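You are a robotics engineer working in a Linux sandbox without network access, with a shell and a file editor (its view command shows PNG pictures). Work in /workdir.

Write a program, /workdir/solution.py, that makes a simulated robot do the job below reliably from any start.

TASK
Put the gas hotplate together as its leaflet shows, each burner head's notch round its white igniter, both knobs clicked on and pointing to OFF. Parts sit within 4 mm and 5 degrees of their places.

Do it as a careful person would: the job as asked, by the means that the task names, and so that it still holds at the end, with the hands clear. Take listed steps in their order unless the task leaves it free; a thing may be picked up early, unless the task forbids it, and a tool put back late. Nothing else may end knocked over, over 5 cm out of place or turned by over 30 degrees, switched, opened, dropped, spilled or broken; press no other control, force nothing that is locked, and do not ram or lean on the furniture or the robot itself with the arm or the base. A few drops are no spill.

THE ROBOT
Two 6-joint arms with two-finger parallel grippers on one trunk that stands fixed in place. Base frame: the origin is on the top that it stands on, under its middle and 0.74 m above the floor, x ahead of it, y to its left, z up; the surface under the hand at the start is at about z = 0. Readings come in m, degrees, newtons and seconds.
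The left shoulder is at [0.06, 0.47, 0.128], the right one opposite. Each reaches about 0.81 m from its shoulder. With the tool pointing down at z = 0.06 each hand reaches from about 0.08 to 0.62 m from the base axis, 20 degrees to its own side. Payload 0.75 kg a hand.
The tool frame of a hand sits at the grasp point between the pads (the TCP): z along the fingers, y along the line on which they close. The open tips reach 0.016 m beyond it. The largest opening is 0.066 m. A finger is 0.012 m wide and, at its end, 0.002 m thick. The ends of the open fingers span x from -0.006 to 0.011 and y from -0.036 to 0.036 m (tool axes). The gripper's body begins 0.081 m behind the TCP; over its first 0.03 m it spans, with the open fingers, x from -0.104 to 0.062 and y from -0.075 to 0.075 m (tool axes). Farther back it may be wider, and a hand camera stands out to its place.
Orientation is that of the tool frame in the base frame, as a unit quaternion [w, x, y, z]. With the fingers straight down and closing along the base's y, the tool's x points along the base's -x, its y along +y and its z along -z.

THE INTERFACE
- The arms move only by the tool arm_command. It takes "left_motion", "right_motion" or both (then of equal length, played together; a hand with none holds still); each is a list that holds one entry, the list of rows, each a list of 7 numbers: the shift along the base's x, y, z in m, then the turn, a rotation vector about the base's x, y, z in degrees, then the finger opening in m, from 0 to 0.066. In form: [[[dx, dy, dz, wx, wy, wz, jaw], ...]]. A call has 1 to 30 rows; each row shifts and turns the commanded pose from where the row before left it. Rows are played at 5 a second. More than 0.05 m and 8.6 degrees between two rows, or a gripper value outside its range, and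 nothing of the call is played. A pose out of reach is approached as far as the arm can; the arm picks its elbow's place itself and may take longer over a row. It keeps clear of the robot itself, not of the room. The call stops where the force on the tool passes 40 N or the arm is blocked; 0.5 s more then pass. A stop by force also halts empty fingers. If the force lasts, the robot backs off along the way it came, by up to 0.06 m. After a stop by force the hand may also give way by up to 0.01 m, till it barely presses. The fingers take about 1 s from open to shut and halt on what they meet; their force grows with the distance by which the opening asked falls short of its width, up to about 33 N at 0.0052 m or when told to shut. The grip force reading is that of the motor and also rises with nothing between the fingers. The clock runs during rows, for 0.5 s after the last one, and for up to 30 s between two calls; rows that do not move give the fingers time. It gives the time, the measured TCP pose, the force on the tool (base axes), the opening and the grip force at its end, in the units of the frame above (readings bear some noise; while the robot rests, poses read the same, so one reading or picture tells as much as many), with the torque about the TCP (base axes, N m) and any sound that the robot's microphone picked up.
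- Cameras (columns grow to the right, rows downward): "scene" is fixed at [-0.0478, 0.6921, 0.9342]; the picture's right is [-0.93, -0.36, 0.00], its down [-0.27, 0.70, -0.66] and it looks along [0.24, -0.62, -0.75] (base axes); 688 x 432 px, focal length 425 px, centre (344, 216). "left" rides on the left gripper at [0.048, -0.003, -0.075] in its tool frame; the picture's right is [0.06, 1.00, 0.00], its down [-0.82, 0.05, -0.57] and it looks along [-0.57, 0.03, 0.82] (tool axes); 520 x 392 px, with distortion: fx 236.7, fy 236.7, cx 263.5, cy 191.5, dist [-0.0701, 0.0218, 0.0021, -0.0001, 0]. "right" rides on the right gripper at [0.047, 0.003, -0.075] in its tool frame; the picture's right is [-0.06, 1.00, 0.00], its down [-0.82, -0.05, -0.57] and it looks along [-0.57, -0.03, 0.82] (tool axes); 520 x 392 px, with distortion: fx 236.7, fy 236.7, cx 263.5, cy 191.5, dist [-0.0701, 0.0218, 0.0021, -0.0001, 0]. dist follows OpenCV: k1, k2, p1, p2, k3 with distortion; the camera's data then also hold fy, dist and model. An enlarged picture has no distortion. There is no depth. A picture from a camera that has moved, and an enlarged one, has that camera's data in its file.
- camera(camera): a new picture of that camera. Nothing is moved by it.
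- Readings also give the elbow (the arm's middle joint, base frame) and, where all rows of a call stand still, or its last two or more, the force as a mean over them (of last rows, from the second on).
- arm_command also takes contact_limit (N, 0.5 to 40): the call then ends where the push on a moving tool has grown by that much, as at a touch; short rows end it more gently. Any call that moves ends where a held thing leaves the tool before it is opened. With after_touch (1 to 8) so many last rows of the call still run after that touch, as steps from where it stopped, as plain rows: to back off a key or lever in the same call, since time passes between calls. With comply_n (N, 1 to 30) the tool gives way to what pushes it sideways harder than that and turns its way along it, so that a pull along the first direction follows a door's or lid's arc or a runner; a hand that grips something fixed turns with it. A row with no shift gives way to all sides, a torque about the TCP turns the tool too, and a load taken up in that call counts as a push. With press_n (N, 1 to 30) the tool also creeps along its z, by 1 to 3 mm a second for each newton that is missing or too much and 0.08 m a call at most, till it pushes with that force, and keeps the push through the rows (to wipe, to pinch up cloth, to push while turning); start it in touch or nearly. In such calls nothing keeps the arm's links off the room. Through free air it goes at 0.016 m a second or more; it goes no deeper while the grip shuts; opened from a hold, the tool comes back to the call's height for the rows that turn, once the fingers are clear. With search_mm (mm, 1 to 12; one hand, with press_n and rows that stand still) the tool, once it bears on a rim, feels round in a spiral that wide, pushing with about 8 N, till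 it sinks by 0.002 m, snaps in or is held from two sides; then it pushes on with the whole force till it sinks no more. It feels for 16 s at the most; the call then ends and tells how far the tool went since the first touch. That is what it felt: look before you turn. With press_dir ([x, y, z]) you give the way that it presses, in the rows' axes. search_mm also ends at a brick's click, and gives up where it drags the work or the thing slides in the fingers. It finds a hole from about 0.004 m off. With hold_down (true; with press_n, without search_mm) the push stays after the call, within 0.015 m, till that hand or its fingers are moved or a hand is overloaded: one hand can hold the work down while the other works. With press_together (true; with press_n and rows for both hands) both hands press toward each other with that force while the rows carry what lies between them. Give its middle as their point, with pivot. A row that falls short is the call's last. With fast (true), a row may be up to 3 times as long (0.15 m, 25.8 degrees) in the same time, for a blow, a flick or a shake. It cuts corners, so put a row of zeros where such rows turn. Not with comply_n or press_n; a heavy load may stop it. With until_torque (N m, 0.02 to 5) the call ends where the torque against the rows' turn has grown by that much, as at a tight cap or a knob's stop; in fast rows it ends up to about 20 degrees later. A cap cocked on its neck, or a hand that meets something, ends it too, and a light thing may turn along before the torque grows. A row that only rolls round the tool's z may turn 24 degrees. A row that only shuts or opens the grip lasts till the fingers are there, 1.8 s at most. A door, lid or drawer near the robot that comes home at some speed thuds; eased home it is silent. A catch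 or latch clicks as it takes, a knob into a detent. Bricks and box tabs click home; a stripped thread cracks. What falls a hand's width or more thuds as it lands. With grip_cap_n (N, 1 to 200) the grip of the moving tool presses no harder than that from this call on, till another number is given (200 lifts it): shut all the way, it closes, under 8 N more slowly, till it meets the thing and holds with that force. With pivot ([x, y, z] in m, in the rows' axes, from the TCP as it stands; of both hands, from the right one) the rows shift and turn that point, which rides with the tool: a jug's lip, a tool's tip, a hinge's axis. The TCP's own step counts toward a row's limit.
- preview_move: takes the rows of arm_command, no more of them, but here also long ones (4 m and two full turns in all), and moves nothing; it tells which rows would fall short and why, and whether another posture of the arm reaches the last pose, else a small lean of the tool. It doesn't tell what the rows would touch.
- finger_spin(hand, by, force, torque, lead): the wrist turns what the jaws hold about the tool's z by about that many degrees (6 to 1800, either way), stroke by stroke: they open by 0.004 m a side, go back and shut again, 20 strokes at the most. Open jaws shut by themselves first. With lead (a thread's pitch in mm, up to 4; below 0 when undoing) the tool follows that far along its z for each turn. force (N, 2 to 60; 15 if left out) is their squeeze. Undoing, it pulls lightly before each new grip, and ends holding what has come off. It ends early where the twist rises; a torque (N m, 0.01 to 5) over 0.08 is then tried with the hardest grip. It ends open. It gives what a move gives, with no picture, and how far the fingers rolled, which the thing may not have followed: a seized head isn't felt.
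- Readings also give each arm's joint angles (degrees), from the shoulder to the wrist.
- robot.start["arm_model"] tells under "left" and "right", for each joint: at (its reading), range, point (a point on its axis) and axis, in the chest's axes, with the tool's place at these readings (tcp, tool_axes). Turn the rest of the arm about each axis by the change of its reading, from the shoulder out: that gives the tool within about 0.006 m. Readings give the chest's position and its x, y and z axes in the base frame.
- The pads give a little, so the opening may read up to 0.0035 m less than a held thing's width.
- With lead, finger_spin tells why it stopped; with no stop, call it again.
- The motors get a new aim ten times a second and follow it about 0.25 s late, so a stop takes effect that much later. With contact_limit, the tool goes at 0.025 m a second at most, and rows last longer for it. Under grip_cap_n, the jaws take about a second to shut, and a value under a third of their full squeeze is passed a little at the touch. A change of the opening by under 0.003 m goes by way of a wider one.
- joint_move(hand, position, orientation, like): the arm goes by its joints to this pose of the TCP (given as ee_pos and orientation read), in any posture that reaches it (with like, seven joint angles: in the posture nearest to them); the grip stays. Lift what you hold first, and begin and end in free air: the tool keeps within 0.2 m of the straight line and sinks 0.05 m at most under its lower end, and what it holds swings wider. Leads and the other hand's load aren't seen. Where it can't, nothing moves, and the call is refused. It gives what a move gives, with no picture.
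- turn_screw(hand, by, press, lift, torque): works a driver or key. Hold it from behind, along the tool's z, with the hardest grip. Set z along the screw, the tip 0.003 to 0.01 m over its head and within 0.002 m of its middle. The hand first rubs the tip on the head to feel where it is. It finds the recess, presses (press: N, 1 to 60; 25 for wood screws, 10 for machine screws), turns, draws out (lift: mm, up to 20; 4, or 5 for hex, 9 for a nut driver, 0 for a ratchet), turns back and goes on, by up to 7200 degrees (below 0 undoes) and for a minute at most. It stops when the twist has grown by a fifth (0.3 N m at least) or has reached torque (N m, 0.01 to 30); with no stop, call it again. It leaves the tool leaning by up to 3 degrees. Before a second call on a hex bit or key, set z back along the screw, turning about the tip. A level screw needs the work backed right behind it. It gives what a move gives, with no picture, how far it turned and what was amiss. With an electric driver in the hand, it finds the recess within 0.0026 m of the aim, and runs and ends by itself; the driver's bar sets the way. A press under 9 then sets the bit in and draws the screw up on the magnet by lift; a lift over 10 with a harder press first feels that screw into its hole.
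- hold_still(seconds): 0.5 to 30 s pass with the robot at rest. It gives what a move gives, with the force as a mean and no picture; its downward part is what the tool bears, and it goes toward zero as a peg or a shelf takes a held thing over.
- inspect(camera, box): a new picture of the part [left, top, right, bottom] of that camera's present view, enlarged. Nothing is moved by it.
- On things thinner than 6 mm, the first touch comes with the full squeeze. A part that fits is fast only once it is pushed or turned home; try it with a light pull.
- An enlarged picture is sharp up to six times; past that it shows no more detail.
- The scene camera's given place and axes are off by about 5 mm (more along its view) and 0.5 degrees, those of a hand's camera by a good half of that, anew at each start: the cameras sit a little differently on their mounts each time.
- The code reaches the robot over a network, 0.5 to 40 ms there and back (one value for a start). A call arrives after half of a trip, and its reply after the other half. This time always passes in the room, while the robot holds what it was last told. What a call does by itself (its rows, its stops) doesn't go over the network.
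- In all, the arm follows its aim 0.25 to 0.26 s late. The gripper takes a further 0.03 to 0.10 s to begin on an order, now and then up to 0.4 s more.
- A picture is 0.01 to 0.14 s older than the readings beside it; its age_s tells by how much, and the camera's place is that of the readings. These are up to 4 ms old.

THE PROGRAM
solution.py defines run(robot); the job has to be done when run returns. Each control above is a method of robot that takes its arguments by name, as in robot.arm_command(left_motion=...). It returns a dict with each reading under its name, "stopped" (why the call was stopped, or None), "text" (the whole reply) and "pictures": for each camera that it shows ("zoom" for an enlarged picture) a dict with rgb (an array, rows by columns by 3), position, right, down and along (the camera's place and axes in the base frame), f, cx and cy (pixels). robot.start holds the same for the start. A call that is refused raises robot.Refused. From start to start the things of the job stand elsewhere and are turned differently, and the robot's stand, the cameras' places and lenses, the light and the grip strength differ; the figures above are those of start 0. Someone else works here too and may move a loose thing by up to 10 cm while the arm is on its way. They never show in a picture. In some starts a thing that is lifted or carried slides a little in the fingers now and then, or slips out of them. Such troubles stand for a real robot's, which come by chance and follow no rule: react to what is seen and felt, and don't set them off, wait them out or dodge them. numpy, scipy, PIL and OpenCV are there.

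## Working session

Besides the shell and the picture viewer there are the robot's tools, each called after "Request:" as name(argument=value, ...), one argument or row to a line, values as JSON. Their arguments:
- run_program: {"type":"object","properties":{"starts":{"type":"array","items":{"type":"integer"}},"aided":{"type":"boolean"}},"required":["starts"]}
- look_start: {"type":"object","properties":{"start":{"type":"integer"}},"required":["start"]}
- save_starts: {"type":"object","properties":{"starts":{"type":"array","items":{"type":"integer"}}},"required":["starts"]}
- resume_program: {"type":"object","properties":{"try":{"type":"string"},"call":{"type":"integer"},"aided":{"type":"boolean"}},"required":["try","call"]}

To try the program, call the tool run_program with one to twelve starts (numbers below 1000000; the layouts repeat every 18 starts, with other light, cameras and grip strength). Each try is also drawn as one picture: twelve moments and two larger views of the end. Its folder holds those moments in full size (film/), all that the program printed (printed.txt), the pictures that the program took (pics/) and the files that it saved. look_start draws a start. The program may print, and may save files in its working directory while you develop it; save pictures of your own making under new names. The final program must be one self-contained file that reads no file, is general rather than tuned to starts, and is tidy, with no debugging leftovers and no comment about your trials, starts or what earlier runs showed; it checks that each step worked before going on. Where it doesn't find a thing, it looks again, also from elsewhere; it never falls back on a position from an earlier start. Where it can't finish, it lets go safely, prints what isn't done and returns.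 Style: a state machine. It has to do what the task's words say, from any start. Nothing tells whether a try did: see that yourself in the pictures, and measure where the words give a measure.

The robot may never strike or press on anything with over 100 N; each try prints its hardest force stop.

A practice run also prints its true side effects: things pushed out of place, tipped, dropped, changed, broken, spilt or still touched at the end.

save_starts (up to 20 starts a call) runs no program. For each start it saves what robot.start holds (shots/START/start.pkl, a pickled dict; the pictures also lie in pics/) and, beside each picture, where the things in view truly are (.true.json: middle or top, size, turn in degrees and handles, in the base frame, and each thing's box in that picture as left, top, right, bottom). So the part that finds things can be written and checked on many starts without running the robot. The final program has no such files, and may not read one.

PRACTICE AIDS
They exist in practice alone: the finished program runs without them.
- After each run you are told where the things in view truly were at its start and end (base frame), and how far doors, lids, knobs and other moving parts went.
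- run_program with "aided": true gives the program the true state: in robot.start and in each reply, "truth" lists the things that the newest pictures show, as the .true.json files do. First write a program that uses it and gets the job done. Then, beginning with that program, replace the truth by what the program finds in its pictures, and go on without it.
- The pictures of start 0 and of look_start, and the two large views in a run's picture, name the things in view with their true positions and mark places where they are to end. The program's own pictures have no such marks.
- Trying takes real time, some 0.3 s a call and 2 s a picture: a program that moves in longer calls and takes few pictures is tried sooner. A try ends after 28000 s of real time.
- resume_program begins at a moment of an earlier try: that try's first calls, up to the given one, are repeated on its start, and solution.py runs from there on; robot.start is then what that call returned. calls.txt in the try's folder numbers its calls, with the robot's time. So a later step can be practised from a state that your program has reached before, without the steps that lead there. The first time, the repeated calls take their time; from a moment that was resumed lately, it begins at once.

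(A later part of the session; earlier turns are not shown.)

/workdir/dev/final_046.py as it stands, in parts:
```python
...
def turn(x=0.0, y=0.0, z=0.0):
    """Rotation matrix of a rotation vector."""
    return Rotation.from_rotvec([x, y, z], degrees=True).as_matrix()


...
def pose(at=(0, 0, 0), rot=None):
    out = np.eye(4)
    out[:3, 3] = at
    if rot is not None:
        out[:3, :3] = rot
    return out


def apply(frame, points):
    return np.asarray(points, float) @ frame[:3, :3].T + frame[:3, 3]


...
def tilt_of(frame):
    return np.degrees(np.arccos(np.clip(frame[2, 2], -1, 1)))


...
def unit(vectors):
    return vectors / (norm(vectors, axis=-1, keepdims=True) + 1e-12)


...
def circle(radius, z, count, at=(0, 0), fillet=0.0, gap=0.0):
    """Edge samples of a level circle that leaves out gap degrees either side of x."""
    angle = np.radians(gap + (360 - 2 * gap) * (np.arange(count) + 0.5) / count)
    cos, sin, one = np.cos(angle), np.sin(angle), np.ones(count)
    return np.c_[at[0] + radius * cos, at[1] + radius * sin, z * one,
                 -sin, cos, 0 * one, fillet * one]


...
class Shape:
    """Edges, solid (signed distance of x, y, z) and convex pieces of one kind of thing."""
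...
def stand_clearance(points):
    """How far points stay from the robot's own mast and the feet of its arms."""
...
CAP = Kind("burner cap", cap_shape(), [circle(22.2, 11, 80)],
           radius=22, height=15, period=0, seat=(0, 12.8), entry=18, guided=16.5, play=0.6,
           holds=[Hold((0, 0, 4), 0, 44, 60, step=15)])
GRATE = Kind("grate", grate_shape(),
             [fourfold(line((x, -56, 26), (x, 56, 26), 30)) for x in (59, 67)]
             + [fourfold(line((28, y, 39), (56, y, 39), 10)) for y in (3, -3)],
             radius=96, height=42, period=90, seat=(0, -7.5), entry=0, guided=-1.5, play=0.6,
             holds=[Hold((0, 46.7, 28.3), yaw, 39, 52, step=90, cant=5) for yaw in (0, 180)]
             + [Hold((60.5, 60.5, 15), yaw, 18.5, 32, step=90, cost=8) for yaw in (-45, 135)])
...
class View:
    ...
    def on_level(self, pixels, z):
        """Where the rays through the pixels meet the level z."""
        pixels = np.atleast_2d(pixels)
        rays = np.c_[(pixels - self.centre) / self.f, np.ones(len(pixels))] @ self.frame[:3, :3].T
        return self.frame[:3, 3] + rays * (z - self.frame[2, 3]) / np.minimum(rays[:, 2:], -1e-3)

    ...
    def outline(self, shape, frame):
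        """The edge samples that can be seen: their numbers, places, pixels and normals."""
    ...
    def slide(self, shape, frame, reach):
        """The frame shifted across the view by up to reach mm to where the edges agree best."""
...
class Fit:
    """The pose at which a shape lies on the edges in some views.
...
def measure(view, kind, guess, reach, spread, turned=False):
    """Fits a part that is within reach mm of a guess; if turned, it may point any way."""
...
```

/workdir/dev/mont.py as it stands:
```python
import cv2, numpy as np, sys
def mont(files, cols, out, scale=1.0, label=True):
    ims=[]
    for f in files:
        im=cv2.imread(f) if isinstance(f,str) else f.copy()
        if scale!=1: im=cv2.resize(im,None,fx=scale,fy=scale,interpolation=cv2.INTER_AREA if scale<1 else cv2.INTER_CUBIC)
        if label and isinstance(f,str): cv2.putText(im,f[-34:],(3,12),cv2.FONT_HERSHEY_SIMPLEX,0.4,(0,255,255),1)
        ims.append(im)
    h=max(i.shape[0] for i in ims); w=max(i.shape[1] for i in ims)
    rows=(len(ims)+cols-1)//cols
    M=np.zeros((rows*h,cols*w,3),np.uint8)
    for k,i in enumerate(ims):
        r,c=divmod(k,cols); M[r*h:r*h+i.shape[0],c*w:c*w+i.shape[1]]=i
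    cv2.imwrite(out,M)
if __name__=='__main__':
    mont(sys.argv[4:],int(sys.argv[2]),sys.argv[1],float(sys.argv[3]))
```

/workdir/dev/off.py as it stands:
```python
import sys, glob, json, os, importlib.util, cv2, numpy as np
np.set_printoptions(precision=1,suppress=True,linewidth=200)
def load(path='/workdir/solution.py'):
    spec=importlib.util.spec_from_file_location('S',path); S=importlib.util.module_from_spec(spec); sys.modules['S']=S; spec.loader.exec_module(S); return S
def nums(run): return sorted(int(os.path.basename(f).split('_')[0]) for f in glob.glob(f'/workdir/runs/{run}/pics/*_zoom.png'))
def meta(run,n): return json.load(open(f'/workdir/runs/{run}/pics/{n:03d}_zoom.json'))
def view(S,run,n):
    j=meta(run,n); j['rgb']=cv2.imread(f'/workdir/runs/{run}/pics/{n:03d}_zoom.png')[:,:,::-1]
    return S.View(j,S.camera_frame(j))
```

View /workdir/pics/m1.png

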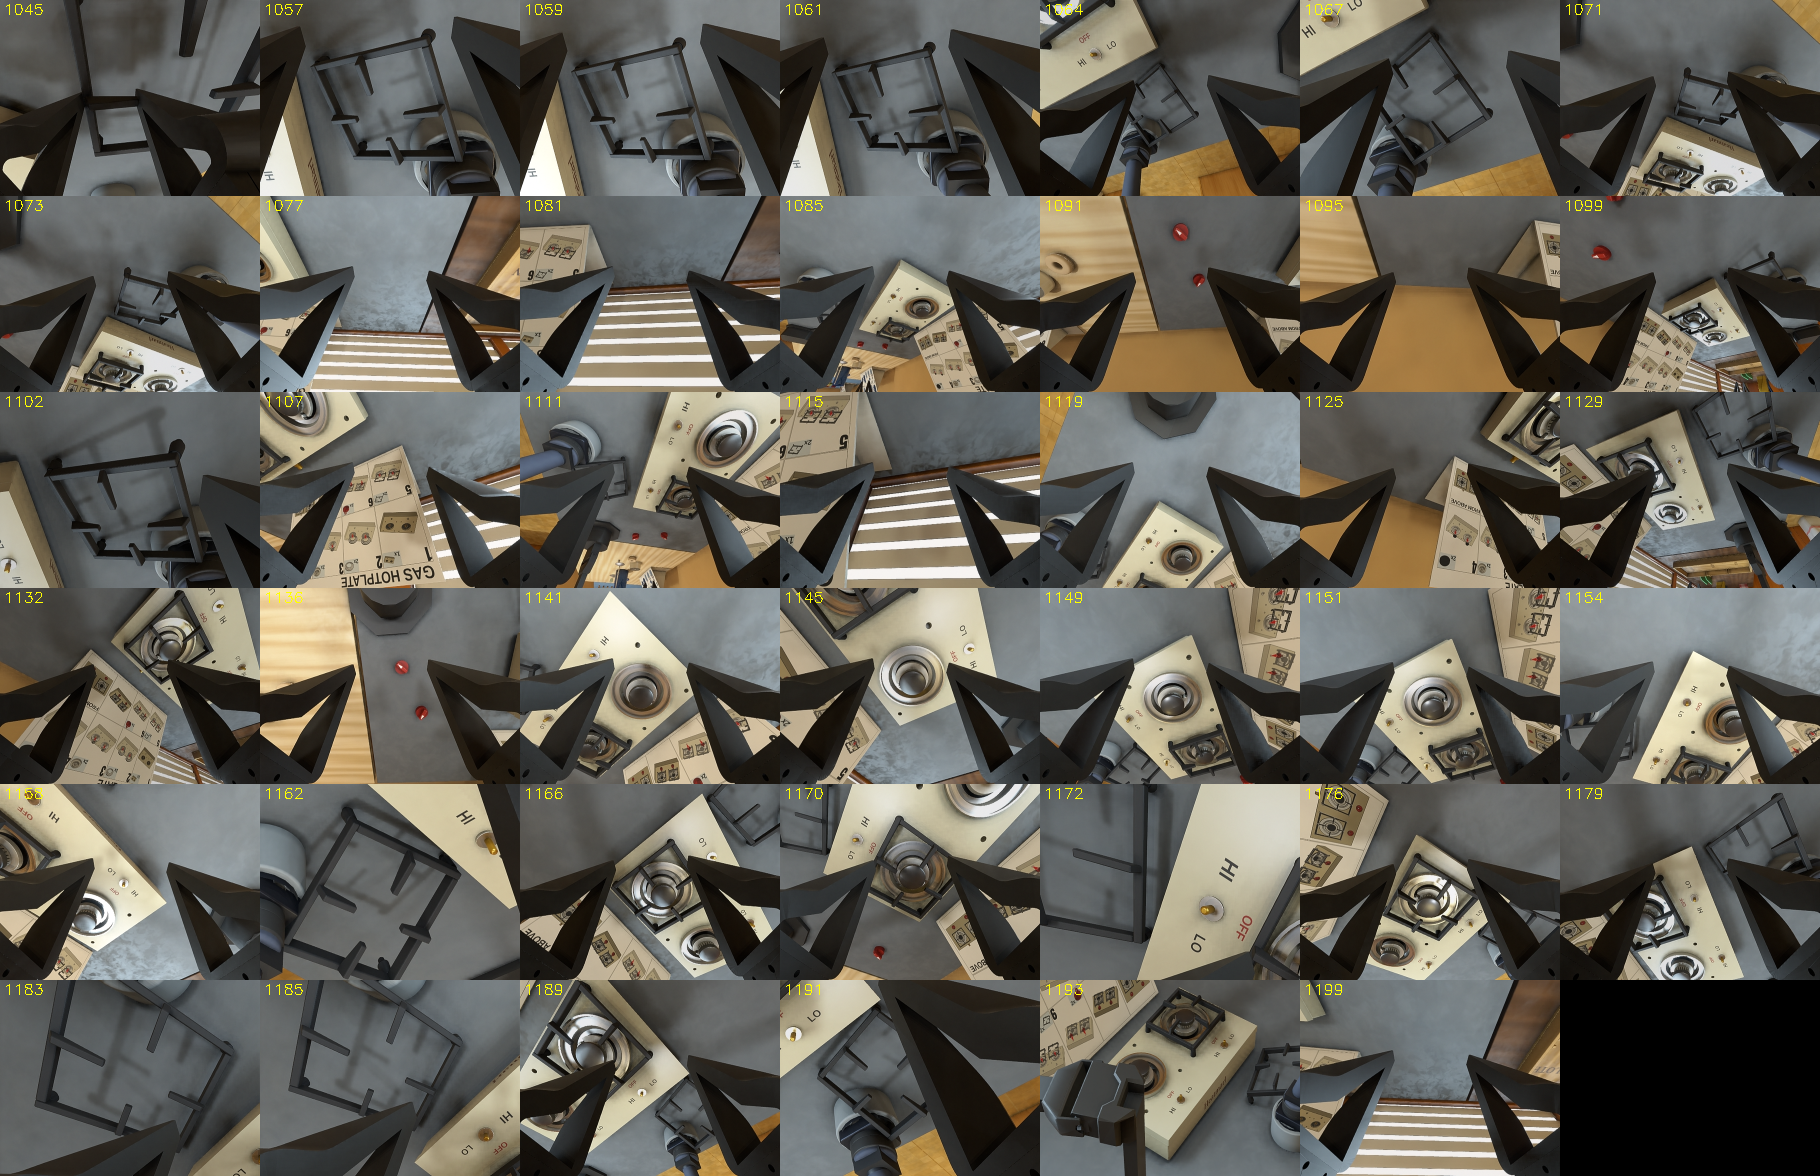

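View /workdir/pics/m2.png

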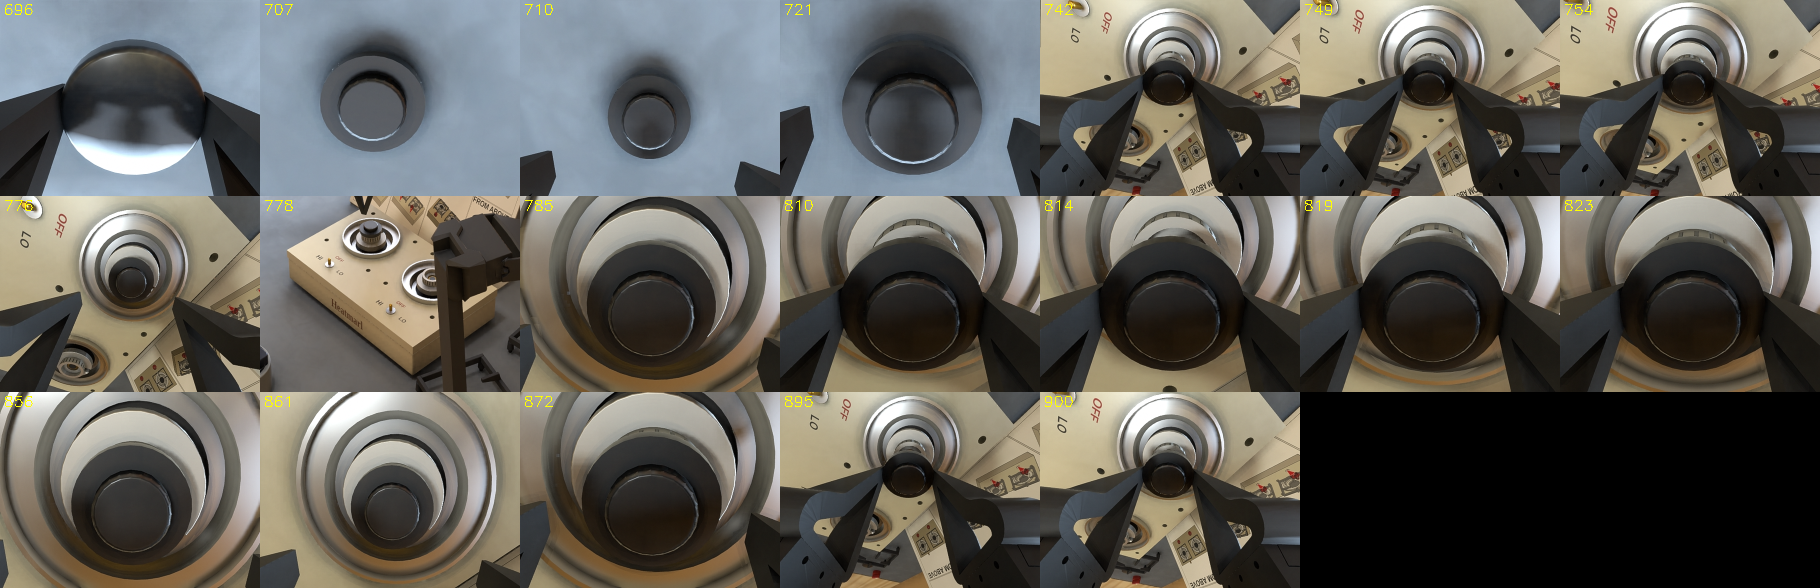

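```bash
cd /workdir/dev; cat > t512.py <<'E'
from off import *
S=load('/workdir/dev/final_046.py'); run='047_start512'
print([n for n in nums(run) if 1044<n<1075])
ims=[]
for n in (1057,1061,1067,1162,1183):
    v=view(S,run,n)
    best=None
    for tw in (-4,0,4):
      for bear in (-35,-50,-65):
        rot=S.turn(*(19*S.turn(z=bear)@(0,1,0)))@S.turn(z=14+tw)
        g=S.pose((76,-84,43),rot)@S.pose((0,0,-21))
        f=S.measure(v,S.GRATE,g,35,(8,8,8,6,6,6))
        if best is None or f.support>best.support: best=f
    f=best; mid=S.apply(f.frame,(0,0,21)); true=S.pose(np.array((76,-84,43))-mid)@f.frame
    pts=S.apply(true,S.GRATE.shape.points)
    eye=S.unit(v.frame[:3,3]-f.frame[:3,3])
    w=pts[np.argmin([S.stand_clearance(p[None]) for p in pts])]
    print(n,round(f.support,2),f.count,mid,round(S.tilt_of(f.frame),1),'eye',round(eye[2],2),'lowest',pts[:,2].min().round(1),'stand',S.stand_clearance(pts).round(1),w)
    im=v.rgb[:,:,::-1].copy(); im=cv2.convertScaleAbs(im,alpha=1.8)
    for p in v.outline(S.GRATE.shape,f.frame)[2]: cv2.circle(im,tuple(int(round(x)) for x in p),1,(0,255,0),-1)
    ims.append(im)
from mont import mont
mont(ims,3,'/workdir/pics/m1.png')
E
cat > tcap.py <<'E'
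from off import *
S=load('/workdir/dev/final_046.py')
from mont import mont
def mk(r,z,zt=15):
    solid=lambda x,y,zz: S.CAP.shape.solid(x,y,15-zz)
    return S.Shape([S.circle(22,z,90),S.circle(20.8,2.7,60,fillet=1.2),S.circle(r,zt,70),S.circle(14,z,40)],solid,[])
data=[]
for run,n in (('047_start520',707),('047_start520',710),('047_start520',721),('047_start523',736),('047_start523',739),('047_start523',749)):
    v=view(S,run,n); g=S.pose(v.on_level(v.size/2,7)[0]*(1,1,0))
    f=max((S.measure(v,S.CAP,S.pose(v.on_level(v.size/2,z)[0]-(0,0,7)),10,(10,10,8,2,2,6)) for z in (-3,7,17)),key=lambda f:f.support)
    data.append((v,f.frame)); print(n,f.support,f.frame[:3,3])
res=[]
for r in (13.5,14,14.5):
  for z in (10,10.5,11):
    sh=mk(r,z); s=[S.Fit([v],sh,v.slide(sh,g,6)[0],(10,10,8,3,3,.01)) for v,g in data]
    print(r,z,[round(f.support,2) for f in s]); res.append((np.mean([f.support for f in s]),sh,s))
_,sh,s=max(res,key=lambda e:e[0]); ims=[]
for (v,g),f in zip(data,s):
    im=cv2.convertScaleAbs(v.rgb[:,:,::-1].copy(),alpha=1.6)
    for p in v.outline(sh,f.frame)[2]: cv2.circle(im,tuple(int(round(x)) for x in p),1,(0,255,0),-1)
    ims.append(im)
mont(ims,3,'/workdir/pics/m2.png')
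E
(python3 t512.py > /tmp/a.txt 2>&1 &  python3 tcap.py; wait; cat /tmp/a.txt); cat spy.py; ls x_*
```

```text
707 0.7548387096774194 [374.4 486.5  -0.6]
710 0.8333333333333334 [376.  488.1  -1.7]
721 0.8413793103448276 [375.9 490.7  -3. ]
736 0.8181818181818182 [378.7 384.4   5.9]
739 0.795774647887324 [383.2 393.1  -0.1]
749 0.8251748251748252 [384.8 395.1  -1.4]
13.5 10 [0.7, 0.84, 0.77, 0.78, 0.79, 0.76]
13.5 10.5 [0.75, 0.84, 0.77, 0.8, 0.84, 0.8]
13.5 11 [0.76, 0.82, 0.69, 0.78, 0.82, 0.82]
14 10 [0.83, 0.88, 0.88, 0.79, 0.81, 0.81]
14 10.5 [0.83, 0.83, 0.75, 0.82, 0.77, 0.76]
14 11 [0.8, 0.88, 0.79, 0.82, 0.76, 0.78]
14.5 10 [0.76, 0.9, 0.83, 0.62, 0.82, 0.82]
14.5 10.5 [0.78, 0.89, 0.82, 0.66, 0.82, 0.82]
14.5 11 [0.77, 0.89, 0.79, 0.69, 0.82, 0.77]
[1045, 1056, 1057, 1058, 1059, 1060, 1061, 1063, 1064, 1065, 1067, 1068, 1071, 1072, 1073, 1074]
1057 0.43 422 [ 70.7 -57.1  35.3] 24.3 eye 0.86 lowest -15.4 stand -3.7 [ -1.2 -33.3  61.4]
1061 0.49 423 [ 72.9 -63.3  44.4] 15.0 eye 0.87 lowest -1.5 stand -4.4 [  0.7 -43.9  43.6]
1067 0.8 413 [ 74.  -72.2  46. ] 17.8 eye 0.88 lowest 1.1 stand -7.0 [ -1.  -41.8  41. ]
1162 0.22 440 [  41.9 -107.5   30.4] 21.6 eye 0.53 lowest -11.1 stand -7.6 [ -1.2 -29.4  56.7]
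1183 0.84 378 [ 85.8 -77.4  37.2] 16.9 eye 0.93 lowest 2.2 stand -8.1 [ -0.3 -40.6  39.9]

# ---- development only ----
import pickle, time, traceback
class Spy:
    def __init__(s, robot):
        s._r = robot; s.start = robot.start; s.Refused = robot.Refused; s.log = []; s.notes = []; s.truth = robot.start.get('truth'); s.t = 0
    def __getattr__(s, name):
        def call(**k):
            r = getattr(s._r, name)(**k)
            e = {a: b for a, b in r.items() if a not in ('pictures', 'text')}
            e.update(n=len(s.log) + 1, call=name, args=k, tag=None, pics={c: {a: b for a, b in p.items() if a != 'rgb'} for c, p in r.get('pictures', {}).items()})
            s.log.append(e); s.t = r.get('time', s.t)
            if r.get('truth') and e['pics']: s.truth = r['truth']
            odd = {a: b for a, b in r.items() if a not in s.start and 'mean force' not in a and 'allow' not in a and 'times;' not in a and 'so far' not in a and a not in ('truth', 'taken')}
            if odd: say('REPLY', odd)
            return r
        return call
SPY = None
def say(*a):
    print(f'[{len(SPY.log)} {SPY.t:.0f}s]', *[np.round(x, 2) if isinstance(x, (np.ndarray, float)) else x for x in a])
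def note(what, **k):
    SPY.notes.append(dict(what=what, n=len(SPY.log), **k))
def vec(F): return between(np.eye(4), F)
def hook(owner, name, after):
    f = getattr(owner, name) if not isinstance(owner, dict) else owner[name]
    def g(*a, **k):
        r = f(*a, **k); after(r, *a, **k); return r
    g.__name__ = name
    if isinstance(owner, dict): owner[name] = g
    else: setattr(owner, name, g)
def _looked(v, arm, *a, **k):
    v.n = len(SPY.log); SPY.log[-1].update(frame=v.frame, tool=arm.tool, gap=arm.gap, side=arm.side, joints=arm.joints)
def _scened(v, b, *a, **k):
    v.n = len(SPY.log); SPY.log[-1].update(frame=v.frame)
def true_of(kind, F):
    T = [t for t in SPY.truth or [] if kind.name in t['name']]
    if not T: return ''
    c = apply(F, (0, 0, kind.height / 2)); t = min(T, key=lambda t: norm(np.array(t['centre']) * 1000 - c))
    return f"| truth off {np.round(c - np.array(t['centre']) * 1000, 1)} yaw {wrap(yaw_of(F) - t['yaw'] - 90, kind.period) if kind.period else 0:.1f} tilt {t['tilt']}"
def _measured(fit, view, kind, guess, reach, spread, turned=False):
    note('measure', view=view.n, frame=view.frame, kind=kind.name, guess=guess, reach=reach, spread=spread, turned=turned, out=fit.frame, support=fit.support)
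    if QUIET: return
    if not turned or fit.support > .45: say('  meas', kind.name, 'sup', fit.support, fit.count, 'at', fit.frame[:3, 3].round(1), f'yaw {yaw_of(fit.frame):.1f} tilt {tilt_of(fit.frame):.1f} d', between(guess, fit.frame).round(1), true_of(kind, fit.frame))
def _moved(r, arm, *goals, **k):
    note('move', side=arm.side, err=between(goals[-1], arm.tool), joints=arm.joints, want=arm.posture(goals[-1]), lag=arm.lag, force=arm.force, k=k, at=arm.tool[:3, 3])
hook(Arm, 'look', _looked); hook(Bench, 'scene', _scened); hook(globals(), 'measure', _measured); hook(Arm, 'move', _moved)
hook(Bench, 'calibrate', lambda r, b, s: say('calib', len(s), 'miss', r, 'plate', vec(b.plate), *[(a.offsets.round(1), between(a.given_mount, a.mount).round(1)) for a in b.arms]))
hook(Bench, 'find_leaflet', lambda r, b, look: (note('leaflet', plate=b.plate, leaflet=b.leaflet), say('leaflet', None if b.leaflet is None else (apply(b.leaflet, (96, 0, 0)).round(), round(yaw_of(b.leaflet) - 90)))))
def _wrap_state(name):
    f = getattr(Assembly, name)
    def g(self):
        e = self.errand
        say(name.upper(), *((e.part.kind.name, e.arm.side, 'burner', e.burner, 'from', e.part.frame[:3, 3].round(), 'to', e.target[:3, 3].round(), f'cost {e.cost:.2f} lean {180 - tilt_of(e.tool):.0f} yaws {yaw_of(e.part.frame @ e.tool):.0f} {yaw_of(e.target @ e.tool):.0f}') if name == 'approach' else ()))
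        note('state', name=name, kind=e and e.part.kind.name)
        try: r = f(self)
        except Trouble: raise
        except Exception:
            print(traceback.format_exc()); raise
        if name == 'verify': say('  off target', between(e.target, e.part.frame).round(1), 'seated', e.part.burner)
        if name in ('align', 'insert', 'click', 'put_down') and e.arm.grip is not None: say('  miss', e.arm.miss(e.target @ inv(e.arm.grip)), 'gap', e.arm.gap)
        return r
    setattr(Assembly, name, g)
for _s in State:
    if _s is not State.DONE: _wrap_state(_s.name.lower())
hook(Assembly, 'look_at_load', lambda r, a, **k: say('    grip vs plan', between(inv(a.errand.tool), a.errand.arm.grip).round(1), 'gap', a.errand.arm.gap))
_tb = Bench.take_bearings
FITS = []
hook(Fit, '__init__', lambda r, f, *a, **k: FITS.append(f))
def _take_bearings(b, arm, views, *a, **k):
    t = arm.tool; FITS.clear(); r = _tb(b, arm, views, *a, **k); f = max(FITS[-2:], key=lambda f: f.support)
    for view in views: note('bearings', view=view.n, frame=view.frame, out=f.frame, plate=b.plate, parts=[(p.kind.name, p.frame) for p in b.parts if p.burner], hidden=np.packbits(view.hidden), ok=r)
    say('  bearings', r, len(FITS) // 2, 'sup', f.support, f.count, between(t, arm.tool)); return r
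Bench.take_bearings = _take_bearings
def _trace(name):
    f = getattr(Arm, name)
    def g(arm, *a, **k):
        n = len(SPY.notes); t = arm.tool; f0 = arm.force[2]
        try: return f(arm, *a, **k)
        finally:
            M = [m for m in SPY.notes[n:] if m['what'] == 'move']
            z0 = a[0][2, 3] if name == 'lower' else t[2, 3]
            if M: say(' ', name, f'{t[2, 3] - z0:.1f}/{f0:.0f}', ' '.join(f"{m['at'][2] - z0:.1f}/{m['force'][2]:.0f}" for m in M), 'stray', max(norm(m['at'][:2] - t[:2, 3]) for m in M))
    setattr(Arm, name, g)
_trace('lower'); _trace('rise')
QUIET = []
def _quiet(owner, name, tell):
    f = owner[name] if isinstance(owner, dict) else getattr(owner, name)
    def g(*a, **k):
        QUIET.append(1); n = len(SPY.notes); t = time.process_time()
        try: r = f(*a, **k)
        finally: QUIET.pop()
        tell(r, [m for m in SPY.notes[n:] if m['what'] == 'measure'], time.process_time() - t, *a, **k); return r
    if isinstance(owner, dict): owner[name] = g
    else: setattr(owner, name, g)
_quiet(globals(), 'measure_load', lambda r, M, t, arm, kind: say('  load', kind.name, bool(r), 'sup', M[0]['support'], max(m['support'] for m in M), len(M), 'at', (arm.tool @ arm.grip)[:3, 3].round(1), 'd', between(M[0]['guess'], arm.tool @ arm.grip).round(1), true_of(kind, arm.tool @ arm.grip)))
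_quiet(Bench, 'spot_askew', lambda r, M, t, b, arm, kind, near: say('  askew', kind.name, 'near', np.round(near), len(M), 'best', max([m['support'] for m in M] + [0.0]), f'cpu {t:.0f}'))
hook(Bench, 'add', lambda r, b, kind, F: say('  ADD', kind.name, F[:3, 3].round(1), f'tilt {tilt_of(F):.0f}', true_of(kind, F)))
_phm = Bench.plate_has_moved
def _plate_has_moved(b):
    FITS.clear(); r = _phm(b)
    if not FITS: return r
    f = FITS[-1]
    say('  plate moved', r, 'sup', f.support, f.count, between(b.plate, f.frame)); return r
Bench.plate_has_moved = _plate_has_moved
hook(Bench, 'correct_scene_camera', lambda r, b: say('scene camera', r, [(round(f.support, 2), f.count) for f in FITS[-3:]], between(camera_frame(b.lens), b.scene_frame)))
_run = run
def run(robot):
    global SPY
    np.set_printoptions(suppress=True, linewidth=200, legacy='1.25')
    SPY = Spy(robot); t = time.time()
    try: _run(SPY)
    except Exception: print(traceback.format_exc())
    finally:
        pickle.dump(SPY.log, open('log.pkl', 'wb')); pickle.dump(SPY.notes, open('notes.pkl', 'wb'))
        print(f'real {time.time() - t:.0f} s, cpu {time.process_time():.0f} s, pictures', sum(bool(e['pics']) for e in SPY.log)); print('.' + ' ' * 2500 + '.')
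x_blind.py
x_drop2.py
x_foot.py
x_headtwist.py
x_hold.py
x_probe.py
x_redo.py
x_short.py
x_survey.py
x_twist.py
```

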